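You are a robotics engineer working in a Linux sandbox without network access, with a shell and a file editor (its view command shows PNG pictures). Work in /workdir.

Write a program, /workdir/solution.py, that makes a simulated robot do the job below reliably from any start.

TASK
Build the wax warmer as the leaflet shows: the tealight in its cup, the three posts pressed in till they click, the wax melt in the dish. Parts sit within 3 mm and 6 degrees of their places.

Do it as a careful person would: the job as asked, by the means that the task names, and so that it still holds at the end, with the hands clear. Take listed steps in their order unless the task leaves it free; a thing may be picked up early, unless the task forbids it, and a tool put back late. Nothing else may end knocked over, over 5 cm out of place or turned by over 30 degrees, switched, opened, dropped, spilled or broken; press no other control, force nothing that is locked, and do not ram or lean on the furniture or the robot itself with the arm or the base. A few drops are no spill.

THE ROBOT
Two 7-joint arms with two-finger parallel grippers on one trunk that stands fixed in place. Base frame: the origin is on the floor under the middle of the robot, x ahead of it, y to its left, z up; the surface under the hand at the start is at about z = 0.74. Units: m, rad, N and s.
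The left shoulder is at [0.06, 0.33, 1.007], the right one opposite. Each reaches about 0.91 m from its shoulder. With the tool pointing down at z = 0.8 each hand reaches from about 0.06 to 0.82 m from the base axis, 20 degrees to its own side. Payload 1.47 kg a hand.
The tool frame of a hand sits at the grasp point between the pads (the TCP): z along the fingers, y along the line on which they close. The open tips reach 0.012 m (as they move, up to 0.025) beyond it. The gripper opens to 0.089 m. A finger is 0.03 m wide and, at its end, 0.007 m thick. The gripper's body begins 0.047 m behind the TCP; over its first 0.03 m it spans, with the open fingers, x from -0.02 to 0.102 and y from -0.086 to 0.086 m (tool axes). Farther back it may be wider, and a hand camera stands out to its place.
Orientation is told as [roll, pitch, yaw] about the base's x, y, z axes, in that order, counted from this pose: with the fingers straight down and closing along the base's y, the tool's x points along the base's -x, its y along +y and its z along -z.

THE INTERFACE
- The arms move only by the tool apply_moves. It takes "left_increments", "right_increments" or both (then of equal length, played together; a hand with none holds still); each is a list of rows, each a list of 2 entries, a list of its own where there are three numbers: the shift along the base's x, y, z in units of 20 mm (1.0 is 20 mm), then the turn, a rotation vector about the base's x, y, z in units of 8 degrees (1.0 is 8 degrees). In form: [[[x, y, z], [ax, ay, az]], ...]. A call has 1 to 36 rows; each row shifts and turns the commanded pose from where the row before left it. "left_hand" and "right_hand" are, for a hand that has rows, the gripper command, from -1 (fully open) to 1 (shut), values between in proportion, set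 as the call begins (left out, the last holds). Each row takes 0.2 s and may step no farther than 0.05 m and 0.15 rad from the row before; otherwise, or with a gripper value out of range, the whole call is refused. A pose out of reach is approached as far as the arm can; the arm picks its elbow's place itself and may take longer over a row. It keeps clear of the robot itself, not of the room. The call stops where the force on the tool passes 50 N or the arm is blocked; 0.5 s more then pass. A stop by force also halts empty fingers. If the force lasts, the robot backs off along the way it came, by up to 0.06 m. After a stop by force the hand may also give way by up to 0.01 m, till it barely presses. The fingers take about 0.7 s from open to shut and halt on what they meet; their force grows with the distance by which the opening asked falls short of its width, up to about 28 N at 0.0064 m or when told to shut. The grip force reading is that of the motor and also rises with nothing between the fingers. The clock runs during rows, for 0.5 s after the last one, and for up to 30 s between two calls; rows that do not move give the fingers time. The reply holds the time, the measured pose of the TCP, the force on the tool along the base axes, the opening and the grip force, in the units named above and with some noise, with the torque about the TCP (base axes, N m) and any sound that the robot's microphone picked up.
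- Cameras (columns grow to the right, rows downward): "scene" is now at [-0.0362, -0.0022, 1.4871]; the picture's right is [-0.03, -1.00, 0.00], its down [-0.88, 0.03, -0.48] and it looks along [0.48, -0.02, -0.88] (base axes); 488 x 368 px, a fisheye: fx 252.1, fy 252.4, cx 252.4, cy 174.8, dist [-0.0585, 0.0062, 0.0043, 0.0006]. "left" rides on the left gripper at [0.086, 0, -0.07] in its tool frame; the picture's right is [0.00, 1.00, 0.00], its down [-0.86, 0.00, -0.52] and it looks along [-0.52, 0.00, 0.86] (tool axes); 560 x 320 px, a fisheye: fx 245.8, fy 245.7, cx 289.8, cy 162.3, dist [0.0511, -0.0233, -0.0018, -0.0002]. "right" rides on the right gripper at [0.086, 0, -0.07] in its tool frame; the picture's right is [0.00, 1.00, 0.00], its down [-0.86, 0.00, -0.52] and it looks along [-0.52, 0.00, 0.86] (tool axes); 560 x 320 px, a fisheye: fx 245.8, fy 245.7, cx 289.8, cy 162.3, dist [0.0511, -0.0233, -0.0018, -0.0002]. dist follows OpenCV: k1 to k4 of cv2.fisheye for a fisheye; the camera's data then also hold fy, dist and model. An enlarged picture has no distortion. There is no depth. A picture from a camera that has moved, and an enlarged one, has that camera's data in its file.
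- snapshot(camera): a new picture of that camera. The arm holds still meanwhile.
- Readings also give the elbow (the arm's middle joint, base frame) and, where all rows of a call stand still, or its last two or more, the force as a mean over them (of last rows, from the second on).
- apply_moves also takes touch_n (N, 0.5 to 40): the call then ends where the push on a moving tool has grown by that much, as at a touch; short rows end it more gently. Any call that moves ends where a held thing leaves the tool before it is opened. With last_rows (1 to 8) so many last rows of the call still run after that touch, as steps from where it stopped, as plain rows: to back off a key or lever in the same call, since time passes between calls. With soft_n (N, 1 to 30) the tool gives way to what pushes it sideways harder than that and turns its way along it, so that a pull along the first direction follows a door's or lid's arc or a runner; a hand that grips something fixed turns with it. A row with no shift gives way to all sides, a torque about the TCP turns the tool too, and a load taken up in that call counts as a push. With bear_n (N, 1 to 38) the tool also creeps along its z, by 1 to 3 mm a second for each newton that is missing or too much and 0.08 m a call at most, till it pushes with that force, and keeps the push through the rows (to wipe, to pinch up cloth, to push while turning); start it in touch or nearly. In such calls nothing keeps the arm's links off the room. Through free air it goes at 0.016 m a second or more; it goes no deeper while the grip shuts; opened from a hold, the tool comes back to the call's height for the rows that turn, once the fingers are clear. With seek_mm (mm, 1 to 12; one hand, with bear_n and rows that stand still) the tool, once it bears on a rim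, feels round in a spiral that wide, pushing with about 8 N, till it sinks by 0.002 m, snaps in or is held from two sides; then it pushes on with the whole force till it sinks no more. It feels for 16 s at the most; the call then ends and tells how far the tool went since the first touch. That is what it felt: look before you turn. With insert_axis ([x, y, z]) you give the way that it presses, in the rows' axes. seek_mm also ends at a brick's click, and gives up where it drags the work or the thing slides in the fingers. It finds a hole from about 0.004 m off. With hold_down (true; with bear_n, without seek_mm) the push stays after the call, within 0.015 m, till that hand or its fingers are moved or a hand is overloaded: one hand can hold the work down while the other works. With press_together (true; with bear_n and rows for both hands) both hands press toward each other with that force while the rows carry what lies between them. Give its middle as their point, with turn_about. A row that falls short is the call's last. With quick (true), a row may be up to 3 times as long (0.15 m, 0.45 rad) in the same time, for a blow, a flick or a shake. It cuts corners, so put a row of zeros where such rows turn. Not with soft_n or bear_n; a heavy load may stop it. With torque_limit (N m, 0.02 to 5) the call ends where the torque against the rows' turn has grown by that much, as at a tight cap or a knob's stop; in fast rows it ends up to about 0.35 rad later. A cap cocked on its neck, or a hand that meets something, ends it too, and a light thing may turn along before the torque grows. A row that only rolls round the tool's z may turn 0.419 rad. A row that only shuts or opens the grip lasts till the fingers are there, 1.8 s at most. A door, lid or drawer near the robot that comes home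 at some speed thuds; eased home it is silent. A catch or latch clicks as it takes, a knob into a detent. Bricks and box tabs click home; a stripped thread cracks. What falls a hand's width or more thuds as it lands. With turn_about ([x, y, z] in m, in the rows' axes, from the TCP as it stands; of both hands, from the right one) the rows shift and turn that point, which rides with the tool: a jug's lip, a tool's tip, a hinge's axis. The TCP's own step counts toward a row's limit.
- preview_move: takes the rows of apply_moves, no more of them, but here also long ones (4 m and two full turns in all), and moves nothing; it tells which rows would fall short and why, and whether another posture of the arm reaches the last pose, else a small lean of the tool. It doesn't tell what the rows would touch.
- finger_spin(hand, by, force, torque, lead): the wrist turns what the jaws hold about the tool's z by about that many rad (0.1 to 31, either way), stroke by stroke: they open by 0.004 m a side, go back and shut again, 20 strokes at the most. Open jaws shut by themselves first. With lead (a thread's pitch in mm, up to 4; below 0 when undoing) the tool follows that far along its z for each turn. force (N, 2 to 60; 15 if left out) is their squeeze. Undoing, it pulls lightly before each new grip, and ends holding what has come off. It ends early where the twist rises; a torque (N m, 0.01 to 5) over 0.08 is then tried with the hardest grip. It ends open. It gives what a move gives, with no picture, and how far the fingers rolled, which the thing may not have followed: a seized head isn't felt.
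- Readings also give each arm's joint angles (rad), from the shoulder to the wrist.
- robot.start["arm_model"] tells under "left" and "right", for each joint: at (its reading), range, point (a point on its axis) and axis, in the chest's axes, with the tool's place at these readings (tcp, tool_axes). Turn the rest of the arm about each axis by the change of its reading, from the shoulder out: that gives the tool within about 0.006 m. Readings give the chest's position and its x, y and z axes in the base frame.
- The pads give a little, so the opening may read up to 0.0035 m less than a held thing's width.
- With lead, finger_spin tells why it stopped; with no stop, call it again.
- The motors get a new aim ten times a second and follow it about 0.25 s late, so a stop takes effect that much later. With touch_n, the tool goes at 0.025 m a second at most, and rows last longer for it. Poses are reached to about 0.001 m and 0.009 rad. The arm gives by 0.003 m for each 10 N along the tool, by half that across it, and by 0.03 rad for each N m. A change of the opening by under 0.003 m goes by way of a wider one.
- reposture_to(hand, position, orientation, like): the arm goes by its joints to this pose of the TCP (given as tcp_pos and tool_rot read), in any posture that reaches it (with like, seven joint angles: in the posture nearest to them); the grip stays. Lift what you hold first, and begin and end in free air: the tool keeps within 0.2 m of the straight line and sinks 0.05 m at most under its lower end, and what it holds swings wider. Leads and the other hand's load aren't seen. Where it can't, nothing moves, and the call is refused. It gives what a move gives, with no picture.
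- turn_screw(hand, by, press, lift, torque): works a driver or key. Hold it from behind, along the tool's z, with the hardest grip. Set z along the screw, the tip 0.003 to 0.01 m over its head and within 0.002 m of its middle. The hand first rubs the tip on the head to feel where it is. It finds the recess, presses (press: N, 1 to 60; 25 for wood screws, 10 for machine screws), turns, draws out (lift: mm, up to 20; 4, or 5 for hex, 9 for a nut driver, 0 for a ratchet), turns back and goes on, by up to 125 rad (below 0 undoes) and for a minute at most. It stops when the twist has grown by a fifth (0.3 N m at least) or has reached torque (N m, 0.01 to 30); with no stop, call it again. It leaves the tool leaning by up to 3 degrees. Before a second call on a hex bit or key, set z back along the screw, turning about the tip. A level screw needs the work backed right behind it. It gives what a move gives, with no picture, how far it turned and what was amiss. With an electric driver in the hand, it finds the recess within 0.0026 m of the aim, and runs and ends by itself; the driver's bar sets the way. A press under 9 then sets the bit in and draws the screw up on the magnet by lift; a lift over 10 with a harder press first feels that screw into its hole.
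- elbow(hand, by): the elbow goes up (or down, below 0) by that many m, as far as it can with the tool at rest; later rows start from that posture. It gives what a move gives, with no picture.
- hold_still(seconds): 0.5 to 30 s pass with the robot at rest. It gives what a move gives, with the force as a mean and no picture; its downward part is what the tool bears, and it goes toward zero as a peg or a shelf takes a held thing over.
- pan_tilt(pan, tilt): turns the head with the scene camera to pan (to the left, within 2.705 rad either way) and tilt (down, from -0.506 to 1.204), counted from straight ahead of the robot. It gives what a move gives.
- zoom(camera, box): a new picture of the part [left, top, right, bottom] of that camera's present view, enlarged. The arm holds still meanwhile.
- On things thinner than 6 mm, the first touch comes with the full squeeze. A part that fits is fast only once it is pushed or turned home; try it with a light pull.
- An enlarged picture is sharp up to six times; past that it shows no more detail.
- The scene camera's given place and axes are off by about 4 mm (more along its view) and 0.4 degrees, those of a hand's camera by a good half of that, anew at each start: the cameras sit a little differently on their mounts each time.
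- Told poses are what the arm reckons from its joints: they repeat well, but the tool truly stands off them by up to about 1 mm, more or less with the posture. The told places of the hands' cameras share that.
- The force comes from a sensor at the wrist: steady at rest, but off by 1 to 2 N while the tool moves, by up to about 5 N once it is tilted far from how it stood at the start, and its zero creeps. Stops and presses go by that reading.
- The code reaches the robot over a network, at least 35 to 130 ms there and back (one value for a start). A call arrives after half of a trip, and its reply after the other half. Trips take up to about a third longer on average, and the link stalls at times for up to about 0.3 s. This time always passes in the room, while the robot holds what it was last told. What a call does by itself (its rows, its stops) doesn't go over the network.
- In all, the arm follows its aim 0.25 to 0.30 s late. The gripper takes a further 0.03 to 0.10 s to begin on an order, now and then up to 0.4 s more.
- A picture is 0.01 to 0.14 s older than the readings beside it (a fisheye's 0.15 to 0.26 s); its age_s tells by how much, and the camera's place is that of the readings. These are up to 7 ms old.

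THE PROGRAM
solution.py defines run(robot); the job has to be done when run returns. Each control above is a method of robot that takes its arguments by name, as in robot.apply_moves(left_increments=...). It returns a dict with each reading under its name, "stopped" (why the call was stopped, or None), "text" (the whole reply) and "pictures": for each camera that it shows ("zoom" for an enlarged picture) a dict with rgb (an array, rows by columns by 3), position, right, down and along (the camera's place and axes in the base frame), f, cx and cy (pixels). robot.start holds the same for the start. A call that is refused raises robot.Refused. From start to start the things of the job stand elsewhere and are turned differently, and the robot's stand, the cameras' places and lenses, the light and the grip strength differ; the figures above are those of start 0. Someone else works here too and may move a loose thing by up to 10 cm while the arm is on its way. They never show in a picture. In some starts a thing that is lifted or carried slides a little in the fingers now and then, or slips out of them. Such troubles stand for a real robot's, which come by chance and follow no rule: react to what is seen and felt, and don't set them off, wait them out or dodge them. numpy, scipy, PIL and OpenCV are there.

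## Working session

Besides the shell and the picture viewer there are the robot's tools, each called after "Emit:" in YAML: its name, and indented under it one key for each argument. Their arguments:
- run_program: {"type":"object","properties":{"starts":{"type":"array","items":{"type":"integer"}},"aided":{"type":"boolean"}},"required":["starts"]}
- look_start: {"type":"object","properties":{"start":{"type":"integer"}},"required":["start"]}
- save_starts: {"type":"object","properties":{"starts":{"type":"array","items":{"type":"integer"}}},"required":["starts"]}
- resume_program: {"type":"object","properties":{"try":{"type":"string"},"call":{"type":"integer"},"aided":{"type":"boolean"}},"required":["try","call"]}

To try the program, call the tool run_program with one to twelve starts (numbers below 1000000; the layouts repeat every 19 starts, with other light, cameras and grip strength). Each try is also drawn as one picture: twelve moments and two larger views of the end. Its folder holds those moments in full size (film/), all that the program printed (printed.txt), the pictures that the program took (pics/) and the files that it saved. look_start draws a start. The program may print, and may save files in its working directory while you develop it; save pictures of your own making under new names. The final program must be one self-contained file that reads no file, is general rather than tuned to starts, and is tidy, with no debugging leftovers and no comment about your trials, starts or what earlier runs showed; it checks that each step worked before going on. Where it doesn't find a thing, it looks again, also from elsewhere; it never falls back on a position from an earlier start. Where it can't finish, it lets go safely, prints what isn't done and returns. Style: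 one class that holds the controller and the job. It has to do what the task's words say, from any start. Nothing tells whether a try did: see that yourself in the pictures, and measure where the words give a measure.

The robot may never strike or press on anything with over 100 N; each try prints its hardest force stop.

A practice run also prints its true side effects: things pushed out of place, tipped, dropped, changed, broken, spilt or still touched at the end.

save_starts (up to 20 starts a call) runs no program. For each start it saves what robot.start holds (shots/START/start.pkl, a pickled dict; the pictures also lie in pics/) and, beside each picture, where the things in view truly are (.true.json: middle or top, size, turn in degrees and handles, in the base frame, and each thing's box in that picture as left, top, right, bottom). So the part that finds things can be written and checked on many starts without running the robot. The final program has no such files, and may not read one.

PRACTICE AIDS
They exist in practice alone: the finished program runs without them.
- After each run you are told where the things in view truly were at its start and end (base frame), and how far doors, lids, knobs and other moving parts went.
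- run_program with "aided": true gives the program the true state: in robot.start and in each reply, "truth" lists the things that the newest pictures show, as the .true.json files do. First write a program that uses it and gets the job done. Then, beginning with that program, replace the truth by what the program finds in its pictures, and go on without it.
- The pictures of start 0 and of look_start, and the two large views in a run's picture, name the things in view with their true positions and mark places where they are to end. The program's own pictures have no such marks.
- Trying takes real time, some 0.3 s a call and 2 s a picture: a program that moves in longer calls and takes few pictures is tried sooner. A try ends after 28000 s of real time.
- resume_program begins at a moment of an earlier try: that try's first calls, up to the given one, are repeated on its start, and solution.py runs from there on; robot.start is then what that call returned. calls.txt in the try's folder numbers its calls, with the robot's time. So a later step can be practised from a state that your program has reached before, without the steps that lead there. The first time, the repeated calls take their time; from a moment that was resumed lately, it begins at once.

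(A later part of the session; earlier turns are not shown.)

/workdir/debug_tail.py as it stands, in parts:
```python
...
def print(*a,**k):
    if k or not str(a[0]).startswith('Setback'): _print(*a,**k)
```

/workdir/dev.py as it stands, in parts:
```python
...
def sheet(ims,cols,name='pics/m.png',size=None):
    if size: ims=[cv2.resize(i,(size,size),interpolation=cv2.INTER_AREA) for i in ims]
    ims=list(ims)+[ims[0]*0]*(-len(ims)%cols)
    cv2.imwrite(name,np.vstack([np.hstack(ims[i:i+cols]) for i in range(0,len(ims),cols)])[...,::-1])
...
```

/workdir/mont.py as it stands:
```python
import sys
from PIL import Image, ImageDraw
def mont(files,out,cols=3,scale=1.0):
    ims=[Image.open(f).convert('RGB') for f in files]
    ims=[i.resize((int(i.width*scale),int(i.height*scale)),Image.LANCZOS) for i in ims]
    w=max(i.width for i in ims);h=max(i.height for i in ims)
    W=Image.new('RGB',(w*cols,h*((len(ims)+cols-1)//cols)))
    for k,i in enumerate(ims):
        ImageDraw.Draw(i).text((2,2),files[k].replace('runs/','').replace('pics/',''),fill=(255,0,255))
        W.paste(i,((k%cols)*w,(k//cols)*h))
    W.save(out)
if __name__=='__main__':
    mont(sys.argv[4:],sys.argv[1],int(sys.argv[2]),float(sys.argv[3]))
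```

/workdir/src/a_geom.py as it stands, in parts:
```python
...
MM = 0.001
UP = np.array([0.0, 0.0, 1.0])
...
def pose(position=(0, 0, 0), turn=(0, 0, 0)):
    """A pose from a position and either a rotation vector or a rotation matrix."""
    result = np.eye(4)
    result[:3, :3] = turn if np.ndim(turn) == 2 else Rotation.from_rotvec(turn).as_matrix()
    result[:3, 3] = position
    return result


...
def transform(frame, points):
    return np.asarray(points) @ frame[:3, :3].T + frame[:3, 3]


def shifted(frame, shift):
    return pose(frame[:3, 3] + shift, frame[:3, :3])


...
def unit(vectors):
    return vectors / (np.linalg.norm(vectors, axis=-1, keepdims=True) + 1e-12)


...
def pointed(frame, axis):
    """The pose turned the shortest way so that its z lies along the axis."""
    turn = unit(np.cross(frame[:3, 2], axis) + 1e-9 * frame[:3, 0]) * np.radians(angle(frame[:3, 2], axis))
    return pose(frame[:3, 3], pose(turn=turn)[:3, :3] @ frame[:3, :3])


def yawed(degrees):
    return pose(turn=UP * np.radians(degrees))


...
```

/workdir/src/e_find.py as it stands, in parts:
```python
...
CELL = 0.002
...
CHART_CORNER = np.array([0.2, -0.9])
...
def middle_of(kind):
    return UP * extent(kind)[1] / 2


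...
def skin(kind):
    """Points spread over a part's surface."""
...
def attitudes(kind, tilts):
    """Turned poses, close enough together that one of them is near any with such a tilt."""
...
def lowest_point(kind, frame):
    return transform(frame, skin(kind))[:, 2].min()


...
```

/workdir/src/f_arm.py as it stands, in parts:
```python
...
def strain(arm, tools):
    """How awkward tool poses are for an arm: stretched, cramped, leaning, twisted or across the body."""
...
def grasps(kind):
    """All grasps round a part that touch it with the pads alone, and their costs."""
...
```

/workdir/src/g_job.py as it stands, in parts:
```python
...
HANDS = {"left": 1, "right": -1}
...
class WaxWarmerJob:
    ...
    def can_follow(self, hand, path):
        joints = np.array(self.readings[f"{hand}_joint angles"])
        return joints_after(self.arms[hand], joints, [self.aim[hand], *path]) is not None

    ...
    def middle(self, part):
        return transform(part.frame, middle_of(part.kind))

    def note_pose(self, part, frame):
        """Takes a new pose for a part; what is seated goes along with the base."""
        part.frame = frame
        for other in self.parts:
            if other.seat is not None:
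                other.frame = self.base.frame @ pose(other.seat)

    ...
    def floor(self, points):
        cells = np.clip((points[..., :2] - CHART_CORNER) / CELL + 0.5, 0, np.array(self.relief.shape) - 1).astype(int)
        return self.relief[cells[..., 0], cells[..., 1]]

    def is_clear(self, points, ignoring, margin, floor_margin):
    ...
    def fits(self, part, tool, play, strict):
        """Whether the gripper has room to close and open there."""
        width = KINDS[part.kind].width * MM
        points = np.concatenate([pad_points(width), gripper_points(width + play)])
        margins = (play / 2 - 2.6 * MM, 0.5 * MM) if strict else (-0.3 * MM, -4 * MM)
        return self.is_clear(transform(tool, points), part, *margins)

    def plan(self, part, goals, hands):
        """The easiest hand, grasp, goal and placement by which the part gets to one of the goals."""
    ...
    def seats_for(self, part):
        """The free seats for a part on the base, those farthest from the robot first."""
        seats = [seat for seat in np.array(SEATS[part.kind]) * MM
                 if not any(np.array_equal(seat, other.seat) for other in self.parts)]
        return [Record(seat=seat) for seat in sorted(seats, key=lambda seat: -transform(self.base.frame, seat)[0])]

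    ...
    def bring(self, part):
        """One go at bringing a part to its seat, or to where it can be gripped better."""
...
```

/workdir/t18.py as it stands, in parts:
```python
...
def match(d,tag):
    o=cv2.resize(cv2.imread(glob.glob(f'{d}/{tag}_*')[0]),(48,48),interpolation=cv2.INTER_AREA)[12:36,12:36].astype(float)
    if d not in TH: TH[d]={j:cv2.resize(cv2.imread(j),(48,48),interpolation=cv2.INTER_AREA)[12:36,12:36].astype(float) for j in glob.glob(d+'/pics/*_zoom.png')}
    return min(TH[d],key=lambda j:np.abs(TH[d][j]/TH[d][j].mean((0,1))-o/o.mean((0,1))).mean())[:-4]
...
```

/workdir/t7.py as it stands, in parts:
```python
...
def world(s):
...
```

```bash
cd /workdir && ./brief.sh runs/037_* | grep -v -E ' final \| err| down post' | cut -c1-170
```

```text
== runs/037_start210 998s c309
207s c53 inspect right tealight 0.62 | err [-1. -0.4 -4.5] tilt 15.0 16 v009
249s c66 held 0.72 1.34 4,0,0 [-0.1 -0.2 -2.6] | err [ 0.3 -0.8 -2. ] tilt 0.4 1 v012
437s c121 SETBACK stopped in row 9 (left hand): the held thing left the tool; the commanded pose is now the measured one
477s c127 spot post 0.45 | err [-29.7 24.2 31.2] tilt 42.4 90
503s c129 inspect left post 0.1 | err [ 3.7 30.9 43.9] tilt 5.4 90 v025
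540s c135 spot post 0.33 | err [-29.7 24.2 31.2] tilt 42.4 90
613s c141 second left post 0.63 | err [-1. -2.6 -3.2] tilt 87.4 90 v027
614s c141 plan right False 1 17.7 lean 45 45 cost 9.0
701s c167 press [0. 0. 0.] 0 [-0.2, -0.1, 0.7]
887s c249 SETBACK stopped in row 4 (right hand): the held thing left the tool; the commanded pose is now the measured one
998s c309 VERDICT OK cu 0.0,-0,0 te 0.0,0,0 ri 0.2,0,0 di 1.0,0,0 me 0.0,0,0 po -0.2,0,0 po 0.1,0,0 po 0.1,0,0 t 639.9
== runs/037_start211 806s c257
690s c202 plan right True 1 6.6 lean 40 40 cost 0.0
806s c257 VERDICT OK cu 0.0,-0,0 te 1.0,0,0 ri 0.0,0,0 di 0.0,0,0 me 1.0,0,0 po -0.1,0,0 po -0.6,0,0 po 0.0,0,0 t 476.5
== runs/037_start212 880s c276
603s c167 seated 0.67 [-0.4 -0.1 -0.7] 0.1 | err [-0.8 -1. -2.7] tilt 0.1 0 v036
821s c242 check 0.019181877690942324 | err [ 63. -25.6 0.4] tilt 0.7 0 yaw -4.7 v055
823s c244 SETBACK the melt has moved
880s c276 VERDICT OK cu 1.0,-0,0 te 1.0,0,0 ri -0.2,0,0 di 1.0,0,0 me 1.4,0,0 po -0.6,0,0 po 0.4,0,0 po 0.0,0,0 t 512.4
== runs/037_start213 735s c192
350s c83 plan right True 1 5.2 lean 30 30 cost 0.0
376s c91 heard thud
380s c93 SETBACK stopped in row 13 (right hand): the held thing left the tool; the commanded pose is now the measured one
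425s c99 spot post 0.39 | err [-3.2 -3. 0. ] tilt 90.0 90
465s c105 second left post 0.58 | err [ 1.9 -2.8 -4.1] tilt 88.2 90 v019
465s c105 SETBACK the fingers can't get at the post
508s c117 second left post 0.58 | err [ 2. -2.7 -4. ] tilt 88.1 90 v021
508s c117 SETBACK the fingers can't get at the post
545s c129 second left post 0.58 | err [ 1.7 -2.7 -4.5] tilt 88.1 90 v023
545s c129 SETBACK the fingers can't get at the post
585s c141 second left post 0.55 | err [ 1.5 -2.4 -3.8] tilt 88.3 90 v025
585s c141 SETBACK the fingers can't get at the post
628s c153 second left post 0.59 | err [ 1.9 -2.5 -4.9] tilt 88.0 90 v027
628s c153 SETBACK the fingers can't get at the post
668s c165 second left post 0.58 | err [ 1.7 -2.7 -3.8] tilt 88.3 90 v029
669s c165 SETBACK the fingers can't get at the post
700s c177 second left post 0.57 | err [ 1.6 -2.1 -3.9] tilt 88.3 90 v031
700s c177 SETBACK the fingers can't get at the post
730s c189 second left post 0.58 | err [ 1.8 -2.9 -4.8] tilt 87.8 90 v033
730s c189 SETBACK the fingers can't get at the post
735s c192 VERDICT FAIL cu 1.0,-0,0 te 1.0,0,0 ri 204.7,-95,11 di 358.1,-106,3 me 325.4,-118,0 po 258.0,-18,0 po 75.6,-67,90 po 138.1,-18,0 t 427.5
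== runs/037_start214 828s c268
828s c268 VERDICT OK cu 0.0,-0,0 te 1.0,0,0 ri 0.2,0,0 di 1.0,0,0 me 1.0,0,0 po -0.4,0,0 po -0.5,0,0 po 0.3,0,0 t 494.2
== runs/037_start215 798s c253
12s c6 calibrate right 0.77
31s c13 inspect right base 0.66 | err [-0.7 -0.8 -4.9] tilt 0.6 0 yaw -0.1 v001
84s c25 inspect right cup 0.66 | err [-0.8 -0.5 -4.8] tilt 0.5 0 v002
91s c27 check 0.68 | err [-0.9 0.2 -5.1] tilt 0.7 0 v003
112s c34 base 0.63 | err [-0.5 -0.8 -5.1] tilt 0.0 0 yaw -0.1 v004
130s c37 held 0.69 1.29 0,0,0 [-0.1 -0.3 0.7] | err [-0.3 -0.5 -4.3] tilt 0.5 0 v005
155s c44 base 0.64 | err [-0.4 -0.7 -4.6] tilt 0.1 0 yaw -0.2 v007
157s c45 seated 0.7 [0. 0.6 0.2] 0.1 | err [-0.3 -0.1 -4. ] tilt 0.2 0 v008
180s c53 inspect right tealight 0.62 | err [-1.2 0.1 -5.2] tilt 15.9 16 v009
187s c56 check 0.78 | err [-0.9 0.3 -5.2] tilt 16.7 16 v010
210s c63 base 0.53 | err [-0.6 -0.4 -4.7] tilt 0.0 0 yaw -0.0 v011
221s c66 held 0.69 1.35 0,0,0 [0.5 0.3 0.5] | err [-0.1 -0.5 -5. ] tilt 0.7 1 v012
242s c73 base 0.57 | err [-0.5 -1. -5.7] tilt 0.1 0 yaw -0.2 v014
245s c74 seated 0.73 [0.9 0.6 1.4] 1.4 | err [ 0.4 -0.7 -4.6] tilt 1.3 0 v015
348s c103 base 0.5 | err [-0.2 -1.3 -5. ] tilt 0.1 0 yaw -0.2 v021
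349s c104 seated 0.66 [-0.8 -0.2 -1.2] 0.5 | err [-1.1 -0.9 -6.5] tilt 0.6 0 v022
460s c132 base 0.48 | err [ 0.1 -0.9 -3.9] tilt 0.1 0 yaw -0.2 v028
462s c133 seated 0.59 [-0.9 -0.7 -0.8] 0.8 | err [-0.5 -1.5 -5. ] tilt 0.9 0 v029
566s c161 base 0.51 | err [-0.2 -1.5 -4.8] tilt 0.3 0 yaw -0.3 v035
567s c162 seated 0.61 [-0.1 -0.1 -0.7] 0.1 | err [-0.5 -1.3 -5.6] tilt 0.3 0 v036
673s c191 base 0.44 | err [-0.1 -1.2 -4.3] tilt 0.1 0 yaw -0.2 v042
674s c192 seated 0.58 [-0. 0.2 -0.8] 0.8 | err [ 0.5 -0.8 -4.7] tilt 0.8 0 yaw -0.4 v043
691s c200 inspect right dish 0.75 | err [-0.7 -0.5 -4.2] tilt 21.9 22 v044
699s c203 check 0.37 | err [ 2.9 0.3 -0.2] tilt 22.1 22 v045
713s c210 base 0.53 | err [-0.3 -0.7 -4.8] tilt 0.2 0 yaw -0.3 v046
724s c213 held 0.65 1.19 0,0,0 [-3. -2. -3.9] | err [-0.1 -0.5 -4.7] tilt 2.0 2 v047
740s c220 base 0.48 | err [-0.5 -0.9 -4.9] tilt 0.2 0 yaw -0.3 v049
742s c221 seated 0.69 [0.8 0.3 0.1] 0.0 | err [-0.4 -0.4 -4.6] tilt 0.2 0 v050
754s c229 inspect right melt 0.69 | err [-0.5 -0.7 -2.9] tilt 1.0 0 yaw 0.2 v051
759s c232 check 0.41 | err [ 0.8 -0.1 0.2] tilt 2.0 0 yaw -0.1 v052
773s c239 base 0.49 | err [-0.4 -0.7 -5.1] tilt 0.2 0 yaw -0.3 v053
781s c242 held 0.67 1.35 0,0,0 [-1.2 -1.1 -3.2] | err [ 0.4 -0.2 -4.5] tilt 1.2 2 yaw -0.5 v054
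793s c249 base 0.49 | err [-0.4 -0.9 -5.3] tilt 0.2 0 yaw -0.3 v056
795s c250 seated 0.72 [-0.4 -0.5 0.8] 1.1 | err [ 0.7 -0.1 -4. ] tilt 1.3 0 yaw 0.4 v057
798s c253 VERDICT OK cu 0.0,-0,0 te 1.0,0,0 ri 0.4,0,0 di 1.0,0,0 me 1.4,0,0 po 0.4,0,0 po 0.6,0,0 po -0.3,0,0 t 459.1
== runs/037_start216 740s c255
26s c11 spot base 0.63 | err [-19. -5. 0.5] tilt 0.4 0 yaw 0.3
423s c126 held 0.68 1.04 -4,-3,0 [ 2.1 -0.8 3. ] | err [ 1.5 -0.2 2.3] tilt 1.0 1 v026
740s c255 VERDICT OK cu 0.0,-0,0 te 1.0,0,0 ri -0.2,0,0 di 1.0,0,0 me 1.0,0,0 po -0.4,0,0 po -0.7,0,0 po -0.1,0,0 t 456.7
== runs/037_start217 781s c257
781s c257 VERDICT OK cu 1.4,-0,0 te 0.0,0,0 ri 0.2,0,0 di 1.4,0,0 me 1.0,0,0 po -0.7,0,0 po 0.6,0,0 po 0.6,0,0 t 494.6
== runs/037_start218 789s c266
112s c25 plan right True 7 7.3 lean 34 40 cost 0.0
675s c203 check 0.010965416846600662 | err [-95.3 -15.5 0.1] tilt 0.3 0 v045
677s c205 SETBACK the dish has moved
789s c266 VERDICT OK cu 0.0,-0,0 te 0.0,0,0 ri -0.8,0,0 di 1.0,0,0 me 1.0,0,0 po -0.6,0,0 po 0.6,0,0 po -0.2,0,0 t 513.4
== runs/037_start219 759s c254
759s c254 VERDICT OK cu 1.0,-0,0 te 0.0,0,0 ri 0.2,0,0 di 0.0,0,0 me 0.0,0,0 po -0.0,0,0 po -0.1,0,0 po 0.1,0,0 t 476.3
== runs/037_start220 763s c253
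430s c125 held 0.56 1.23 -4,0,0 [ 0.5 -0.4 2.7] | err [ 0.8 -2.3 1.2] tilt 1.1 1 v026
763s c253 VERDICT OK cu 1.0,-0,0 te 1.4,0,0 ri 1.0,0,0 di 1.0,0,0 me 1.0,0,0 po -0.6,0,0 po 0.2,0,0 po 0.7,0,0 t 455.9
== runs/037_start221 769s c251
387s c113 check 0.39 | err [-4. 2.6 -0.4] tilt 0.3 0 v024
769s c251 VERDICT OK cu 0.0,-0,0 te 1.0,0,0 ri 0.2,0,0 di 2.0,0,0 me 1.0,0,0 po -0.4,0,0 po -0.2,0,0 po 0.0,0,0 t 457.9
```

```bash
cd /workdir && sed -n '/c83 /,/c117 /p' runs/037_start213/log.txt | cut -c1-170; python mont.py pics/m.png 3 0.9 runs/037_start213/v018* runs/037_start213/v019* runs/037_start213/film/11*; cat dev.py | head -60
```

```text
350s c83 inspect right post 0.68 | err [ 0.1  1.  -1.9] tilt 0.5 0 v016
350s c83 final | err [-0.2  0.4 -0.5] tilt 0.5 0
350s c83 plan right True 1 5.2 lean 30 30 cost 0.0
356s c86 check 0.71 | err [-0.5 -0.4 -0.5] tilt 0.3 0 v017
365s c88 grip 0.0096 28.1 [-0.1  0.7  0.5] [1.0, -0.4, 0.8]
376s c91 heard thud
380s c93 SETBACK stopped in row 13 (right hand): the held thing left the tool; the commanded pose is now the measured one
425s c99 spot post 0.39 | err [-3.2 -3.   0. ] tilt 90.0 90
451s c101 inspect right post 0.59 | err [-0.9 -0.2  0.4] tilt 90.4 90 v018
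465s c105 second left post 0.58 | err [ 1.9 -2.8 -4.1] tilt 88.2 90 v019
465s c105 final | err [ 0.8 -1.1 -0. ] tilt 90.0 90
465s c105 SETBACK the fingers can't get at the post
493s c113 inspect right post 0.56 | err [-1.1 -0.2  0.8] tilt 90.3 90 v020
508s c117 second left post 0.58 | err [ 2.  -2.7 -4. ] tilt 88.1 90 v021
import pickle,sys,glob,time,json
for f in sorted(glob.glob('/workdir/src/[a-g]_*.py')): exec(compile(open(f).read(),f,'exec'))
np.set_printoptions(precision=4,suppress=True,linewidth=200)
def draw(view,items,scale=1,gamma=1):
    im=(255*(np.clip(view.rgb,0,255)/255)**gamma).astype(np.uint8)
    im=cv2.resize(im,None,fx=scale,fy=scale,interpolation=cv2.INTER_CUBIC)
    for k,(sh,fr) in enumerate(items):
        _,px,n=seen_edges(sh,fr,view)
        for p in px: cv2.circle(im,tuple(int(a) for a in np.round(((p+0.5)*scale-0.5)*16)),16,[(0,255,0),(0,0,255),(255,0,0)][k%3],-1,cv2.LINE_AA,4)
    return im
def sheet(ims,cols,name='pics/m.png',size=None):
    if size: ims=[cv2.resize(i,(size,size),interpolation=cv2.INTER_AREA) for i in ims]
    ims=list(ims)+[ims[0]*0]*(-len(ims)%cols)
    cv2.imwrite(name,np.vstack([np.hstack(ims[i:i+cols]) for i in range(0,len(ims),cols)])[...,::-1])
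NAMES={'warmer base':'base','amber candle cup':'cup','white tealight':'tealight','three-armed ring':'ring','melt dish':'dish','flower wax melt':'melt','brass post':'post'}
def true_pose(t):
    k=NAMES[t['name']]; F=pose(t['centre'])@yawed(t['yaw']+(90 if k in('base','ring') else 0))
    return F@pose((-0.011 if k=='ring' else 0,0,-t['size'][2]/2))
def data(s): return pickle.load(open(glob.glob(f'/workdir/runs/0[01][901]_start{s}/d.pkl')[0],'rb'))
def unpack(v):
    v=Record(**v); v.rgb=np.float32(cv2.imdecode(v.rgb,1)); v.screens=[]; return v
def kept(f):
    d=pickle.load(open(f,'rb')); J=WaxWarmerJob.__new__(WaxWarmerJob); J.readings=d['readings']; J.holders=[]; J.bias=d['bias']
    J.base,*J.parts=[Record(kind=k,frame=fr,seat=s) for k,fr,s in d['parts']]
    part=next(p for p in J.parts if p.seat is None); return d,J,part
def truth_err(J,kind,f):
    c=transform(f,middle_of(kind)); T=[t for t in J.readings['truth'] if NAMES.get(t['name'])==kind]
    if not T: return None
    t=min(T,key=lambda t:np.linalg.norm(c-t['centre']))
    if kind=='ring': c=min((transform(f@yawed(y),(0.011,0,0.005)) for y in(0,120,240)),key=lambda p:np.linalg.norm(p-t['centre']))
    return np.round((c-t['centre'])*1000,1),round(angle(f[:3,2],UP),1),t['tilt']
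def pic(path):
    d=json.load(open(path+'.json')); d['rgb']=cv2.imread(path+'.png')[...,::-1].copy(); return d
```

View /workdir/pics/m.png

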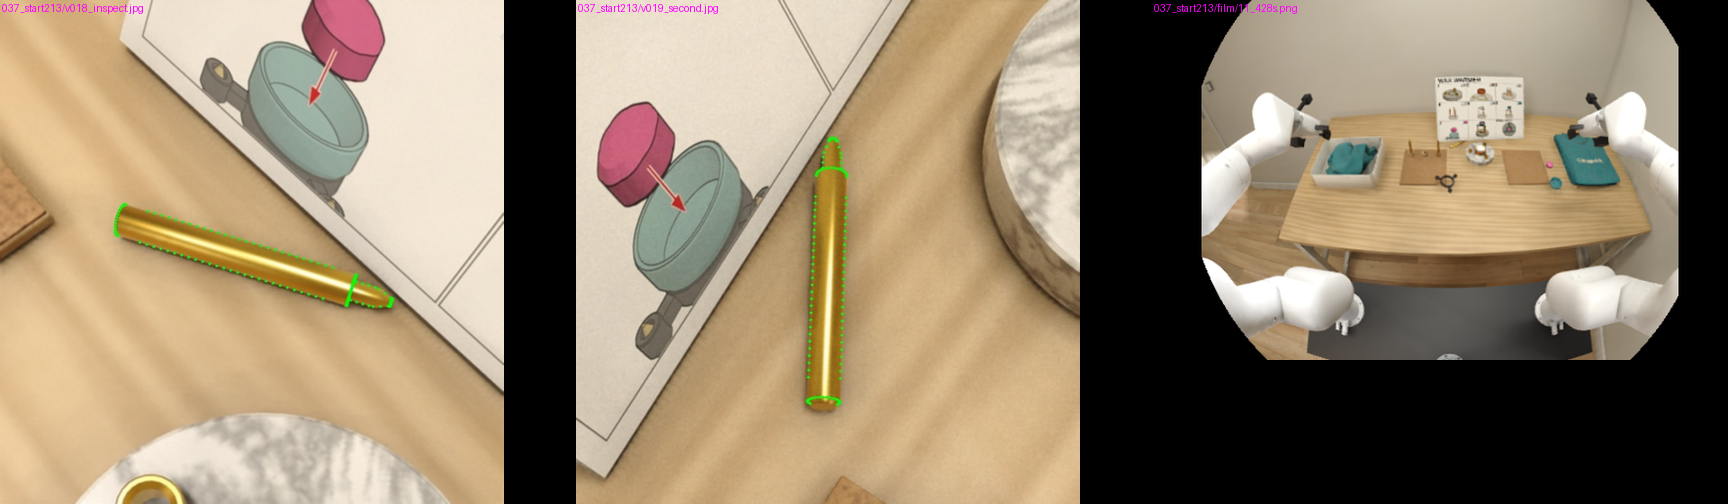

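```bash
cd /workdir && grep -l 'plan(' t*.py; cat t12.py | head -50; ls shots | head -30; sed -n '104,122p' runs/037_start213/calls.txt; ls runs/037_start213/pics | sed -n '60,110p' | grep png | tr '\n' ' '; ls runs/037_start213/*.pkl
```

```text
t11.py
t7.py
t9.py
from dev import *
for f in sorted(glob.glob(sys.argv[1])):
    d,J,part=kept(f); h=d['hand']; k=d['kind']
    if k!='ring': continue
    own,side=unpack(d['own']),unpack(d['side'])
    own.screens=[gripper_screen(own.tool,J.opening(h))]; side.screens=own.screens+[gripper_screen(side.tool,WIDEST)]; side=J.seen_past(side,part)
    e0=own.tool@inverse(d['grasp']); t=time.time()
    fr=held_pose(k,e0,own,side); r=truth_err(J,k,fr)
    T=[t for t in J.readings['truth'] if NAMES.get(t['name'])=='ring'][0]
    y=(np.degrees(np.arctan2(fr[1,0],fr[0,0]))-T['yaw']-90+60)%120-60
    print(f[5:-9],*LAST,*r,round(y,1),f'{time.time()-t:.1f}s',flush=True)
0
1
10
11
12
13
14
15
16
17
18
2
3
4
5
6
7
8
9
104 240.7 s apply_moves
105 240.8 s zoom
106 246.2 s apply_moves
107 247.2 s reposture_to
108 247.3 s snapshot
109 247.4 s zoom
110 247.5 s zoom
111 247.7 s zoom
112 255.2 s apply_moves
113 255.3 s zoom
114 260.5 s apply_moves
115 261.4 s reposture_to
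116 266.3 s apply_moves
117 266.4 s zoom
118 271.9 s apply_moves
119 272.8 s reposture_to
120 272.9 s snapshot
121 273.1 s zoom
122 273.2 s zoom
067_zoom.png 070_zoom.png 079_zoom.png 080_zoom.png 082_zoom.png 091_zoom.png 092_zoom.png 096_scene.png 097_zoom.png 098_zoom.png 099_zoom.png 102_zoom.png 105_zoom.png 117_scene.png 118_zoom.png 119_zoom.png 120_zoom.png 123_zoom.png 127_zoom.png 131_scene.png 132_zoom.png 133_zoom.png 134_zoom.png 136_zoom.png 141_zoom.png 144_scene.png runs/037_start213/k038_held.pkl
runs/037_start213/k046_seat.pkl
runs/037_start213/k067_held.pkl
runs/037_start213/k075_seat.pkl
```

```bash
cd /workdir && cat t11.py; cat t9.py | head -40; cat runs/037_start213/pics/117_scene.json | head -c 600; python - <<'P'
import pickle,sys
sys.path.insert(0,'.')
from dev import *
d=pickle.load(open('runs/037_start213/k075_seat.pkl','rb'))
for t in d['readings']['truth']: print({k:v for k,v in t.items() if k in('name','centre','size','yaw','tilt')})
for s in range(19):
    for f in glob.glob(f'shots/{s}/pics/*true.json'):
        T=json.load(open(f)); T=T if isinstance(T,list) else T.get('things',T)
        for t in T:
            if 'leaflet' in t['name']: print(s,{k:v for k,v in t.items() if k!='box'})
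P
```

```text
from t7 import *
for s in map(int,sys.argv[2:]):
  for idx in (0,1,6,7):
    J=world(s); out=[]; t=time.time()
    for p in J.parts[:idx]: p.seat=J.seats_for(p)[0].seat
    J.note_pose(J.base,J.base.frame); part=J.parts[idx]; n=0; home=part.frame[:3,3]
    while n<6:
        c=J.base.frame[:3,3]+(home-J.base.frame[:3,3])*rng.uniform(0,1)+rng.normal(0,0.05,3); tilt=(90,180)[n%2]
        fr=pose(c)@yawed(rng.uniform(0,360))@next(attitudes(part.kind,[tilt])); fl=J.floor(transform(fr,skin(part.kind))).max()
        fr=shifted(fr,UP*(fl-lowest_point(part.kind,fr)))
        if fl>0.752 or c[0]>0.82 or not J.is_clear(transform(fr,skin(part.kind))+MM*UP,part,0,0): continue
        n+=1; part.frame=fr; res=f'{tilt}'
        for k in range(6):
            pl=J.plan(part,J.seats_for(part),list(HANDS))
            if pl: res+='S'; break
            pl=J.plan(part,J.free_places(part),list(HANDS))
            if not pl: res+='d'; part.frame=shifted(part.frame,J.way_out(part)); continue
            f=pl.goal.frame; a=angle(f[:3,2],UP); res+=f'>{a:.0f}'
            f=pointed(f@pose(middle_of(part.kind)),UP if a<50 else unit(f[:3,2]*(1,1,0)))@pose(-middle_of(part.kind))
            part.frame=shifted(f,UP*(TABLE_Z-lowest_point(part.kind,f)))
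        out.append(res)
    print(s,part.kind,*out,f'{time.time()-t:.0f}s',flush=True)
from t7 import *
ims=[]
for s in map(int,sys.argv[2:]):
    J=world(s)
    for p in J.parts[:4]: p.seat=J.seats_for(p)[0].seat
    J.note_pose(J.base,J.base.frame); part=J.parts[4]; n=0
    im=cv2.cvtColor(np.uint8(np.clip((J.relief-0.74)**0.5*480,0,255)),cv2.COLOR_GRAY2RGB)
    def dot(P,col):
        for q in P: i,j=((q[:2]-CHART_CORNER)/CELL).astype(int); im[i,j]=col
    for p in (J.base,*J.parts): dot(transform(p.frame,skin(p.kind)),(0,128,255))
    while n<30:
        c=J.base.frame[:3,3]+(J.holders[1][:3,3]-J.base.frame[:3,3])*rng.uniform(0,1)+rng.normal(0,0.08,3)
        fr=pose(c)@yawed(rng.uniform(0,360))@next(attitudes('post',[90])); fl=J.floor(transform(fr,skin('post'))).max()
        fr=shifted(fr,UP*(fl-lowest_point('post',fr)))
        if fl>0.752 or c[0]>0.82 or not J.is_clear(transform(fr,skin('post'))+MM*UP,part,0,0): continue
        n+=1; part.frame=fr; picks=fr@grasps('post')[0]
        ok=[np.isfinite(strain(J.arms[h],picks)) for h in HANDS]; ok=ok[0]|ok[1]
        fit=sum(J.fits(part,p,0.011,False) for p in picks[ok])
        good=fit and (J.plan(part,J.free_places(part)[:4],list(HANDS)) or J.plan(part,J.seats_for(part),list(HANDS)))
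        if not good: print(s,np.round(c[:2],2),ok.sum(),fit)
        dot(transform(fr,skin('post')),(0,255,0) if good else (255,0,0))
    ims.append(cv2.resize(im[80:380,320:620][::-1,::-1],None,fx=1.4,fy=1.4))
sheet(ims,3)
{"position": [-0.023, -0.0001, 1.5029], "right": [-0.0016, -1.0, 0.0], "down": [-0.7514, 0.0012, -0.6599], "along": [0.6599, -0.001, -0.7514], "f": 252.1, "cx": 252.4, "cy": 174.8, "fy": 252.4, "dist": [-0.0585, 0.0062, 0.0043, 0.0006], "model": "fisheye", "age_s": 0.222}{'name': 'warmer base', 'centre': [0.742, -0.137, 0.76], 'size': [0.126, 0.126, 0.04], 'yaw': 1.0, 'tilt': 0}
{'name': 'amber candle cup', 'centre': [0.742, -0.136, 0.773], 'size': [0.046, 0.046, 0.015], 'yaw': -6.0, 'tilt': 0}
{'name': 'white tealight', 'centre': [0.743, -0.137, 0.782], 'size': [0.038, 0.038, 0.025], 'yaw': 140.0, 'tilt': 0}
{'name': 'three-armed ring', 'centre': [0.591, 0.017, 0.754], 'size': [0.092, 0.082, 0.01], 'yaw': -17.0, 'tilt': 11}
{'name': 'melt dish', 'centre': [0.568, -0.45, 0.753], 'size': [0.058, 0.058, 0.024], 'yaw': -105.0, 'tilt': 3}
{'name': 'flower wax melt', 'centre': [0.683, -0.457, 0.749], 'size': [0.034, 0.034, 0.018], 'yaw': 67.0, 'tilt': 0}
{'name': 'brass post', 'centre': [0.737, 0.165, 0.794], 'size': [0.01, 0.01, 0.091], 'yaw': 90.0, 'tilt': 0}
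{'name': 'brass post', 'centre': [0.737, 0.105, 0.794], 'size': [0.01, 0.01, 0.091], 'yaw': 90.0, 'tilt': 0}
{'name': 'brass post', 'centre': [0.737, 0.045, 0.794], 'size': [0.01, 0.01, 0.091], 'yaw': 90.0, 'tilt': 0}
{'name': 'dish board', 'centre': [0.675, -0.335, 0.744], 'size': [0.19, 0.2, 0.009], 'yaw': -90.0, 'tilt': 0}
{'name': 'wax warmer leaflet', 'centre': [0.945, -0.152, 0.873], 'size': [0.42, 0.193, 0.265], 'yaw': -85.0, 'tilt': 0}
{'name': 'teal t-shirt', 'centre': [0.673, 0.434, 0.79]}
{'name': 'post board', 'centre': [0.675, 0.105, 0.754], 'size': [0.19, 0.2, 0.029], 'yaw': -90.0, 'tilt': 0}
{'name': 'washing basket', 'centre': [0.67, 0.44, 0.782], 'size': [0.3, 0.23, 0.085], 'yaw': -90.0, 'tilt': 0}
2 {'name': 'wax warmer leaflet', 'centre': [0.857, 0.15, 0.873], 'size': [0.42, 0.193, 0.265], 'yaw': -89.0, 'tilt': 0, 'foot_top_z': [0.74, 1.005]}
2 {'name': 'wax warmer leaflet', 'centre': [0.857, 0.15, 0.873], 'size': [0.42, 0.193, 0.265], 'yaw': -89.0, 'tilt': 0, 'foot_top_z': [0.74, 1.005]}
2 {'name': 'wax warmer leaflet', 'centre': [0.857, 0.15, 0.873], 'size': [0.42, 0.193, 0.265], 'yaw': -89.0, 'tilt': 0, 'foot_top_z': [0.74, 1.005]}
5 {'name': 'wax warmer leaflet', 'centre': [0.803, -0.038, 0.873], 'size': [0.42, 0.193, 0.265], 'yaw': -94.0, 'tilt': 0, 'foot_top_z': [0.74, 1.005]}
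5 {'name': 'wax warmer leaflet', 'centre': [0.803, -0.038, 0.873], 'size': [0.42, 0.193, 0.265], 'yaw': -94.0, 'tilt': 0, 'foot_top_z': [0.74, 1.005]}
5 {'name': 'wax warmer leaflet', 'centre': [0.803, -0.038, 0.873], 'size': [0.42, 0.193, 0.265], 'yaw': -94.0, 'tilt': 0, 'foot_top_z': [0.74, 1.005]}
15 {'name': 'wax warmer leaflet', 'centre': [0.814, 0.076, 0.873], 'size': [0.42, 0.193, 0.265], 'yaw': -94.0, 'tilt': 0, 'foot_top_z': [0.74, 1.005]}
15 {'name': 'wax warmer leaflet', 'centre': [0.814, 0.076, 0.873], 'size': [0.42, 0.193, 0.265], 'yaw': -94.0, 'tilt': 0, 'foot_top_z': [0.74, 1.005]}
15 {'name': 'wax warmer leaflet', 'centre': [0.814, 0.076, 0.873], 'size': [0.42, 0.193, 0.265], 'yaw': -94.0, 'tilt': 0, 'foot_top_z': [0.74, 1.005]}
```

```bash
cd /workdir && cat t7.py; cat > t19.py <<'P'
import sys; sys.argv=sys.argv[:1]
from t7 import *
J=world(213%19)
for p in J.parts[:2]: p.seat=J.seats_for(p)[0].seat
J.note_pose(J.base,J.base.frame)
part=min(J.parts[2:5],key=lambda p:abs(p.frame[1,3]-0.105))
a=np.radians(-58); ax=np.array([np.cos(a),np.sin(a),0])
part.frame=pointed(pose((0.816,-0.043,0.745)),ax)@pose(-middle_of('post'))
print(part.frame[:3,3],transform(part.frame,UP*0.091))
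for y in(0,-0.04,-0.08): print(y,[ (x,round(float(J.floor(np.array([x,y,0])))-0.74,3)) for x in (0.8,0.82,0.83,0.84,0.85,0.86,0.88,0.9,0.92,0.95)])
poses,costs=grasps('post'); picks=part.frame@poses
for h in HANDS:
    s=strain(J.arms[h],picks); 
    print(h,np.isfinite(s).sum(),[ (round(s[k],1),J.fits(part,picks[k],0.011,False)) for k in np.flatnonzero(np.isfinite(s))][:20])
fit=[k for k in range(len(picks)) if picks[k][2,2]<-0.3 and J.fits(part,picks[k],0.011,False)]
print(len(fit))
for k in fit:
    p=picks[k]; print(p[:3,2].round(2),p[:3,0].round(2),[ (round(float(np.linalg.norm(p[:3,3]-0.247*p[:3,2]-J.arms[h].points[0])),3),J.can_follow(h,[p])) for h in HANDS])
P
python t19.py 2>&1 | cut -c1-260 | head -50
```

```text
from t4 import *
import os
rng=np.random.default_rng(int(sys.argv[1]))
def world(s):
    f=f'/tmp/w{s}.pkl'
    if not os.path.exists(f):
        J,D=job(s); pickle.dump((J.relief,[p.frame for p in (J.base,*J.parts)]),open(f,'wb'))
    r=Fake(); r.start=pickle.load(open(f'shots/{s}/start.pkl','rb')); J=WaxWarmerJob(r); J.relief,F=pickle.load(open(f,'rb'))
    for p,fr in zip((J.base,*J.parts),F): p.frame=fr
    J.holders=[p.frame for p in J.parts if p.kind=='post']
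    for h in HANDS:
        J.aim[h]=hand_pose((0.5,0.42*HANDS[h],1.08),0,35); q=np.array([0,-0.4,0,2.3,0,0.9,0.])
        for g in steps_along([arm_state(J.arms[h],q)[0],J.aim[h]],0.03): q=joints_for(J.arms[h],q,g)
        J.readings[h+'_joint angles']=q
    return J
if __name__=='__main__':
  for s in map(int,sys.argv[2:]):
    J=world(s); out=[]; t=time.time()
    for p in J.parts[:4]: p.seat=J.seats_for(p)[0].seat
    J.note_pose(J.base,J.base.frame); part=J.parts[4]; n=0
    while n<12:
        c=J.base.frame[:3,3]+(J.holders[1][:3,3]-J.base.frame[:3,3])*rng.uniform(0,1)+rng.normal(0,0.08,3)
        fr=pose(c)@yawed(rng.uniform(0,360))@next(attitudes('post',[90])); fl=J.floor(transform(fr,skin('post'))).max()
        fr=shifted(fr,UP*(fl-lowest_point('post',fr)))
        if fl>0.752 or c[0]>0.82 or not J.is_clear(transform(fr,skin('post'))+MM*UP,part,0,0): continue
        n+=1; part.frame=fr; res=''
        for k in range(3):
            pl=J.plan(part,J.seats_for(part),list(HANDS))
            if pl: res+='S'; break
            pl=J.plan(part,J.free_places(part),list(HANDS))
            if not pl: res+='X'+str(np.round(J.middle(part)[:2],2))+str(np.round(part.frame[:2,2],1)); break
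            res+='r'; part.frame=pl.goal.frame
        out.append(res)
    print(s,*out,f'{time.time()-t:.0f}s',flush=True)
Traceback (most recent call last):
  File "/workdir/t19.py", line 2, in <module>
    from t7 import *
  File "/workdir/t7.py", line 3, in <module>
    rng=np.random.default_rng(int(sys.argv[1]))
                                  ~~~~~~~~^^^
IndexError: list index out of range
```

```bash
cd /workdir && sed -i '1s/.*/import sys; sys.argv=sys.argv[:1]+["0"]/' t19.py && python t19.py 2>&1 | cut -c1-260 | head -50
```

```text
[ 0.7919 -0.0044  0.745 ] [ 0.8401 -0.0816  0.745 ]
0 [(0.8, 0.0), (0.82, 0.0), (0.83, 0.0), (0.84, 0.032), (0.85, 0.052), (0.86, 0.074), (0.88, 0.117), (0.9, 0.139), (0.92, 0.143), (0.95, 0.148)]
-0.04 [(0.8, 0.0), (0.82, 0.0), (0.83, 0.0), (0.84, 0.024), (0.85, 0.046), (0.86, 0.068), (0.88, 0.112), (0.9, 0.156), (0.92, 0.199), (0.95, 0.236)]
-0.08 [(0.8, 0.0), (0.82, 0.0), (0.83, 0.0), (0.84, 0.0), (0.85, 0.042), (0.86, 0.062), (0.88, 0.105), (0.9, 0.148), (0.92, 0.192), (0.95, 0.258)]
left 28 [(np.float64(11.2), False), (np.float64(8.4), False), (np.float64(6.8), False), (np.float64(5.4), False), (np.float64(6.1), False), (np.float64(9.7), False), (np.float64(7.6), False), (np.float64(7.9), False), (np.float64(5.3), False), (np.float64(4.4)
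right 76 [(np.float64(8.5), False), (np.float64(7.9), False), (np.float64(7.1), False), (np.float64(6.1), False), (np.float64(4.9), False), (np.float64(6.9), False), (np.float64(4.3), False), (np.float64(4.4), False), (np.float64(7.2), False), (np.float64(4.2)
0
```

```bash
cd /workdir && cat > t20.py <<'P'
from t7 import *
class Done(Exception): pass
def fake(J):
    def travel(hand,goal,opening): J.last=(hand,goal)
    J.travel=travel; J.move=lambda *a,**k: True; J.lower=lambda *a,**k: 0; J.work_with=lambda h: None
def rolled(J,part):
    while True:
        c=J.base.frame[:3,3]+(J.holders[1][:3,3]-J.base.frame[:3,3])*rng.uniform(0,1)+rng.normal(0,0.05,3)
        fr=pose(c)@yawed(rng.uniform(0,360))@next(attitudes('post',[90])); fl=J.floor(transform(fr,skin('post')))
        if fl.max()>0.752 or np.ptp(fl)>0.001: continue
        fr=shifted(fr,UP*(fl.max()-lowest_point('post',fr)))
        free=lambda f: J.is_clear(transform(f,skin('post'))+MM*UP,part,0,0)
        if not free(fr): continue
        d=np.cross(fr[:3,2],UP)*rng.choice([-1,1])*0.002
        for _ in range(int(rng.uniform(0,0.16)/0.002)):
            if not free(shifted(fr,d)): break
            fr=shifted(fr,d); fr=shifted(fr,UP*(J.floor(transform(fr,skin('post'))).max()-lowest_point('post',fr)))
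        return fr
if __name__=='__main__':
  N=int(os.environ.get('N',10)); tot=bad=0
  for s in map(int,sys.argv[2:]):
    rng=np.random.default_rng(int(sys.argv[1])*100+s)
    J=world(s); fake(J); out=[]; t=time.time(); idx=2+s%3
    for p in J.parts[:idx]: p.seat=J.seats_for(p)[0].seat
    J.note_pose(J.base,J.base.frame); part=J.parts[idx]; J.base_is_lost=False
    J.find=lambda p: min(HANDS,key=lambda h:np.sum(np.linalg.norm([J.middle(p),J.middle(J.base)]-J.arms[h].points[0],axis=1)**6))
    J.pick_up=lambda *a: None
    def put(hand,part,plan):
        if plan.goal.seat is not None: raise Done
        part.frame=plan.goal.frame; J.last=None
    J.put_down=put
    for fr in [rolled(J,part) for _ in range(N)]:
        part.frame=fr; res=''; ok=False
        for k in range(6):
            try: J.bring(part); res+='d' if J.last else 'r'
            except Done: res+='S'; ok=True; break
            except Setback as e: res+='X'; break
            if res[-1]=='r': ok=True; break
        if not ok: res+=str(np.round(transform(fr,middle_of('post'))[:2],3))+str(np.round(fr[:2,2],2))
        tot+=1; bad+=not ok; out.append(res)
    print(s,*out,f'{time.time()-t:.0f}s',flush=True)
  print('stuck',bad,'of',tot)
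P
(python t20.py 1 0 1 2 3 4 5 6 7 8 > o1 2>&1 &) ; timeout 560 python t20.py 1 9 10 11 12 13 14 15 16 17 18 > o2 2>&1; sleep 5; cat o1 o2 | grep -v -E '^(plan|press|spot)' | cut -c1-250
```

```text
0 S r r r r S S S r S 3s
1 S ddS S S r r r S dddddd[0.678 0.085][ 0.91 -0.42] S 11s
2 S X[ 0.654 -0.064][-0.99  0.14] S S S X[0.671 0.08 ][0.96 0.3 ] S S S dS 4s
3 S r S S r S dddddd[0.739 0.106][1.  0.1] r S X[0.674 0.197][-0.91  0.4 ] 5s
4 r X[ 0.734 -0.067][0.97 0.24] S r S S X[ 0.756 -0.07 ][-1.    0.08] r dX[0.809 0.147][-0.32  0.95] X[0.802 0.126][-0.4  -0.92] 4s
5 S S S r S r S S S r 5s
6 S S S S S S r S S r 7s
7 S S r S S S dr S S S 6s
8 S S S S S S S S S r 4s
stuck 9 of 90
9 r S S X[ 0.6   -0.007][-0.68 -0.73] r S S S dS S 4s
10 r dddddd[0.848 0.315][-0.48  0.88] dddddd[0.808 0.122][-0.6 -0.8] S dddddd[0.675 0.044][1.   0.01] S X[0.727 0.003][-0.68  0.73] r X[ 0.767 -0.028][-0.09  1.  ] dS 7s
11 S S r r S S r dddddd[ 0.706 -0.037][-0.73  0.69] S r 6s
12 X[ 0.722 -0.05 ][0.08 1.  ] S S r S S X[ 0.647 -0.106][-0.22 -0.98] S S X[0.706 0.065][-0.51 -0.86] 3s
13 S dr S S r S S r dr X[0.76  0.155][-0.16 -0.99] 4s
14 S r S S S S S S S S 5s
15 S X[0.673 0.018][ 0.17 -0.99] r S S S S r r S 6s
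16 dddddd[0.708 0.004][1.   0.05] S S X[ 0.722 -0.062][-1.   -0.07] r S r S S S 5s
17 dr S X[0.517 0.092][ 0.96 -0.26] S r S r X[0.565 0.006][-0.35 -0.94] S S 5s
18 X[0.76  0.253][0.98 0.19] X[0.766 0.241][-0.32  0.95] X[0.68  0.032][0.8 0.6] r dddS r r X[0.767 0.04 ][1. 0.] S S 7s
stuck 20 of 100
```

```bash
cd /workdir && cat > t21.py <<'P'
import sys,re; files=sys.argv[1:]; sys.argv=sys.argv[:1]+['0']
from t7 import *
ims=[]
for l in (l for f in files for l in open(f)):
    if not re.match(r'\d+ ',l): continue
    s=int(l.split()[0])
    for m in re.finditer(r'(\w+)\[(.*?)\]\[(.*?)\]',l):
        c=np.array(m[2].split(),float); a=np.array(m[3].split(),float)
        J=world(s); idx=2+s%3
        for p in J.parts[:idx]: p.seat=J.seats_for(p)[0].seat
        J.note_pose(J.base,J.base.frame)
        im=cv2.cvtColor(np.uint8(np.clip((J.relief-0.74)**0.5*480,0,255)),cv2.COLOR_GRAY2RGB)
        def dot(P,col):
            for q in P: i,j=((q[:2]-CHART_CORNER)/CELL+0.5).astype(int); im[i,j]=col
        for f in J.holders: dot(transform(f,skin('holder')),(255,200,0))
        for p in (J.base,*J.parts):
            if p is not J.parts[idx]: dot(transform(p.frame,skin(p.kind)),(0,255,0) if p.kind=='post' else (0,128,255))
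        dot(transform(pointed(pose((*c,0.745)),unit(np.append(a,0)))@pose(-middle_of('post')),skin('post')),(255,0,0))
        i,j=((c-CHART_CORNER)/CELL).astype(int)
        im=cv2.resize(im[i-55:i+55,j-55:j+55][::-1,::-1],None,fx=2,fy=2)
        cv2.putText(im,f'{s} {m[1]}',(2,14),0,0.5,(255,0,255),1); ims.append(im)
sheet(ims,6)
P
python t21.py o1 o2
```

```text
(no output)
```

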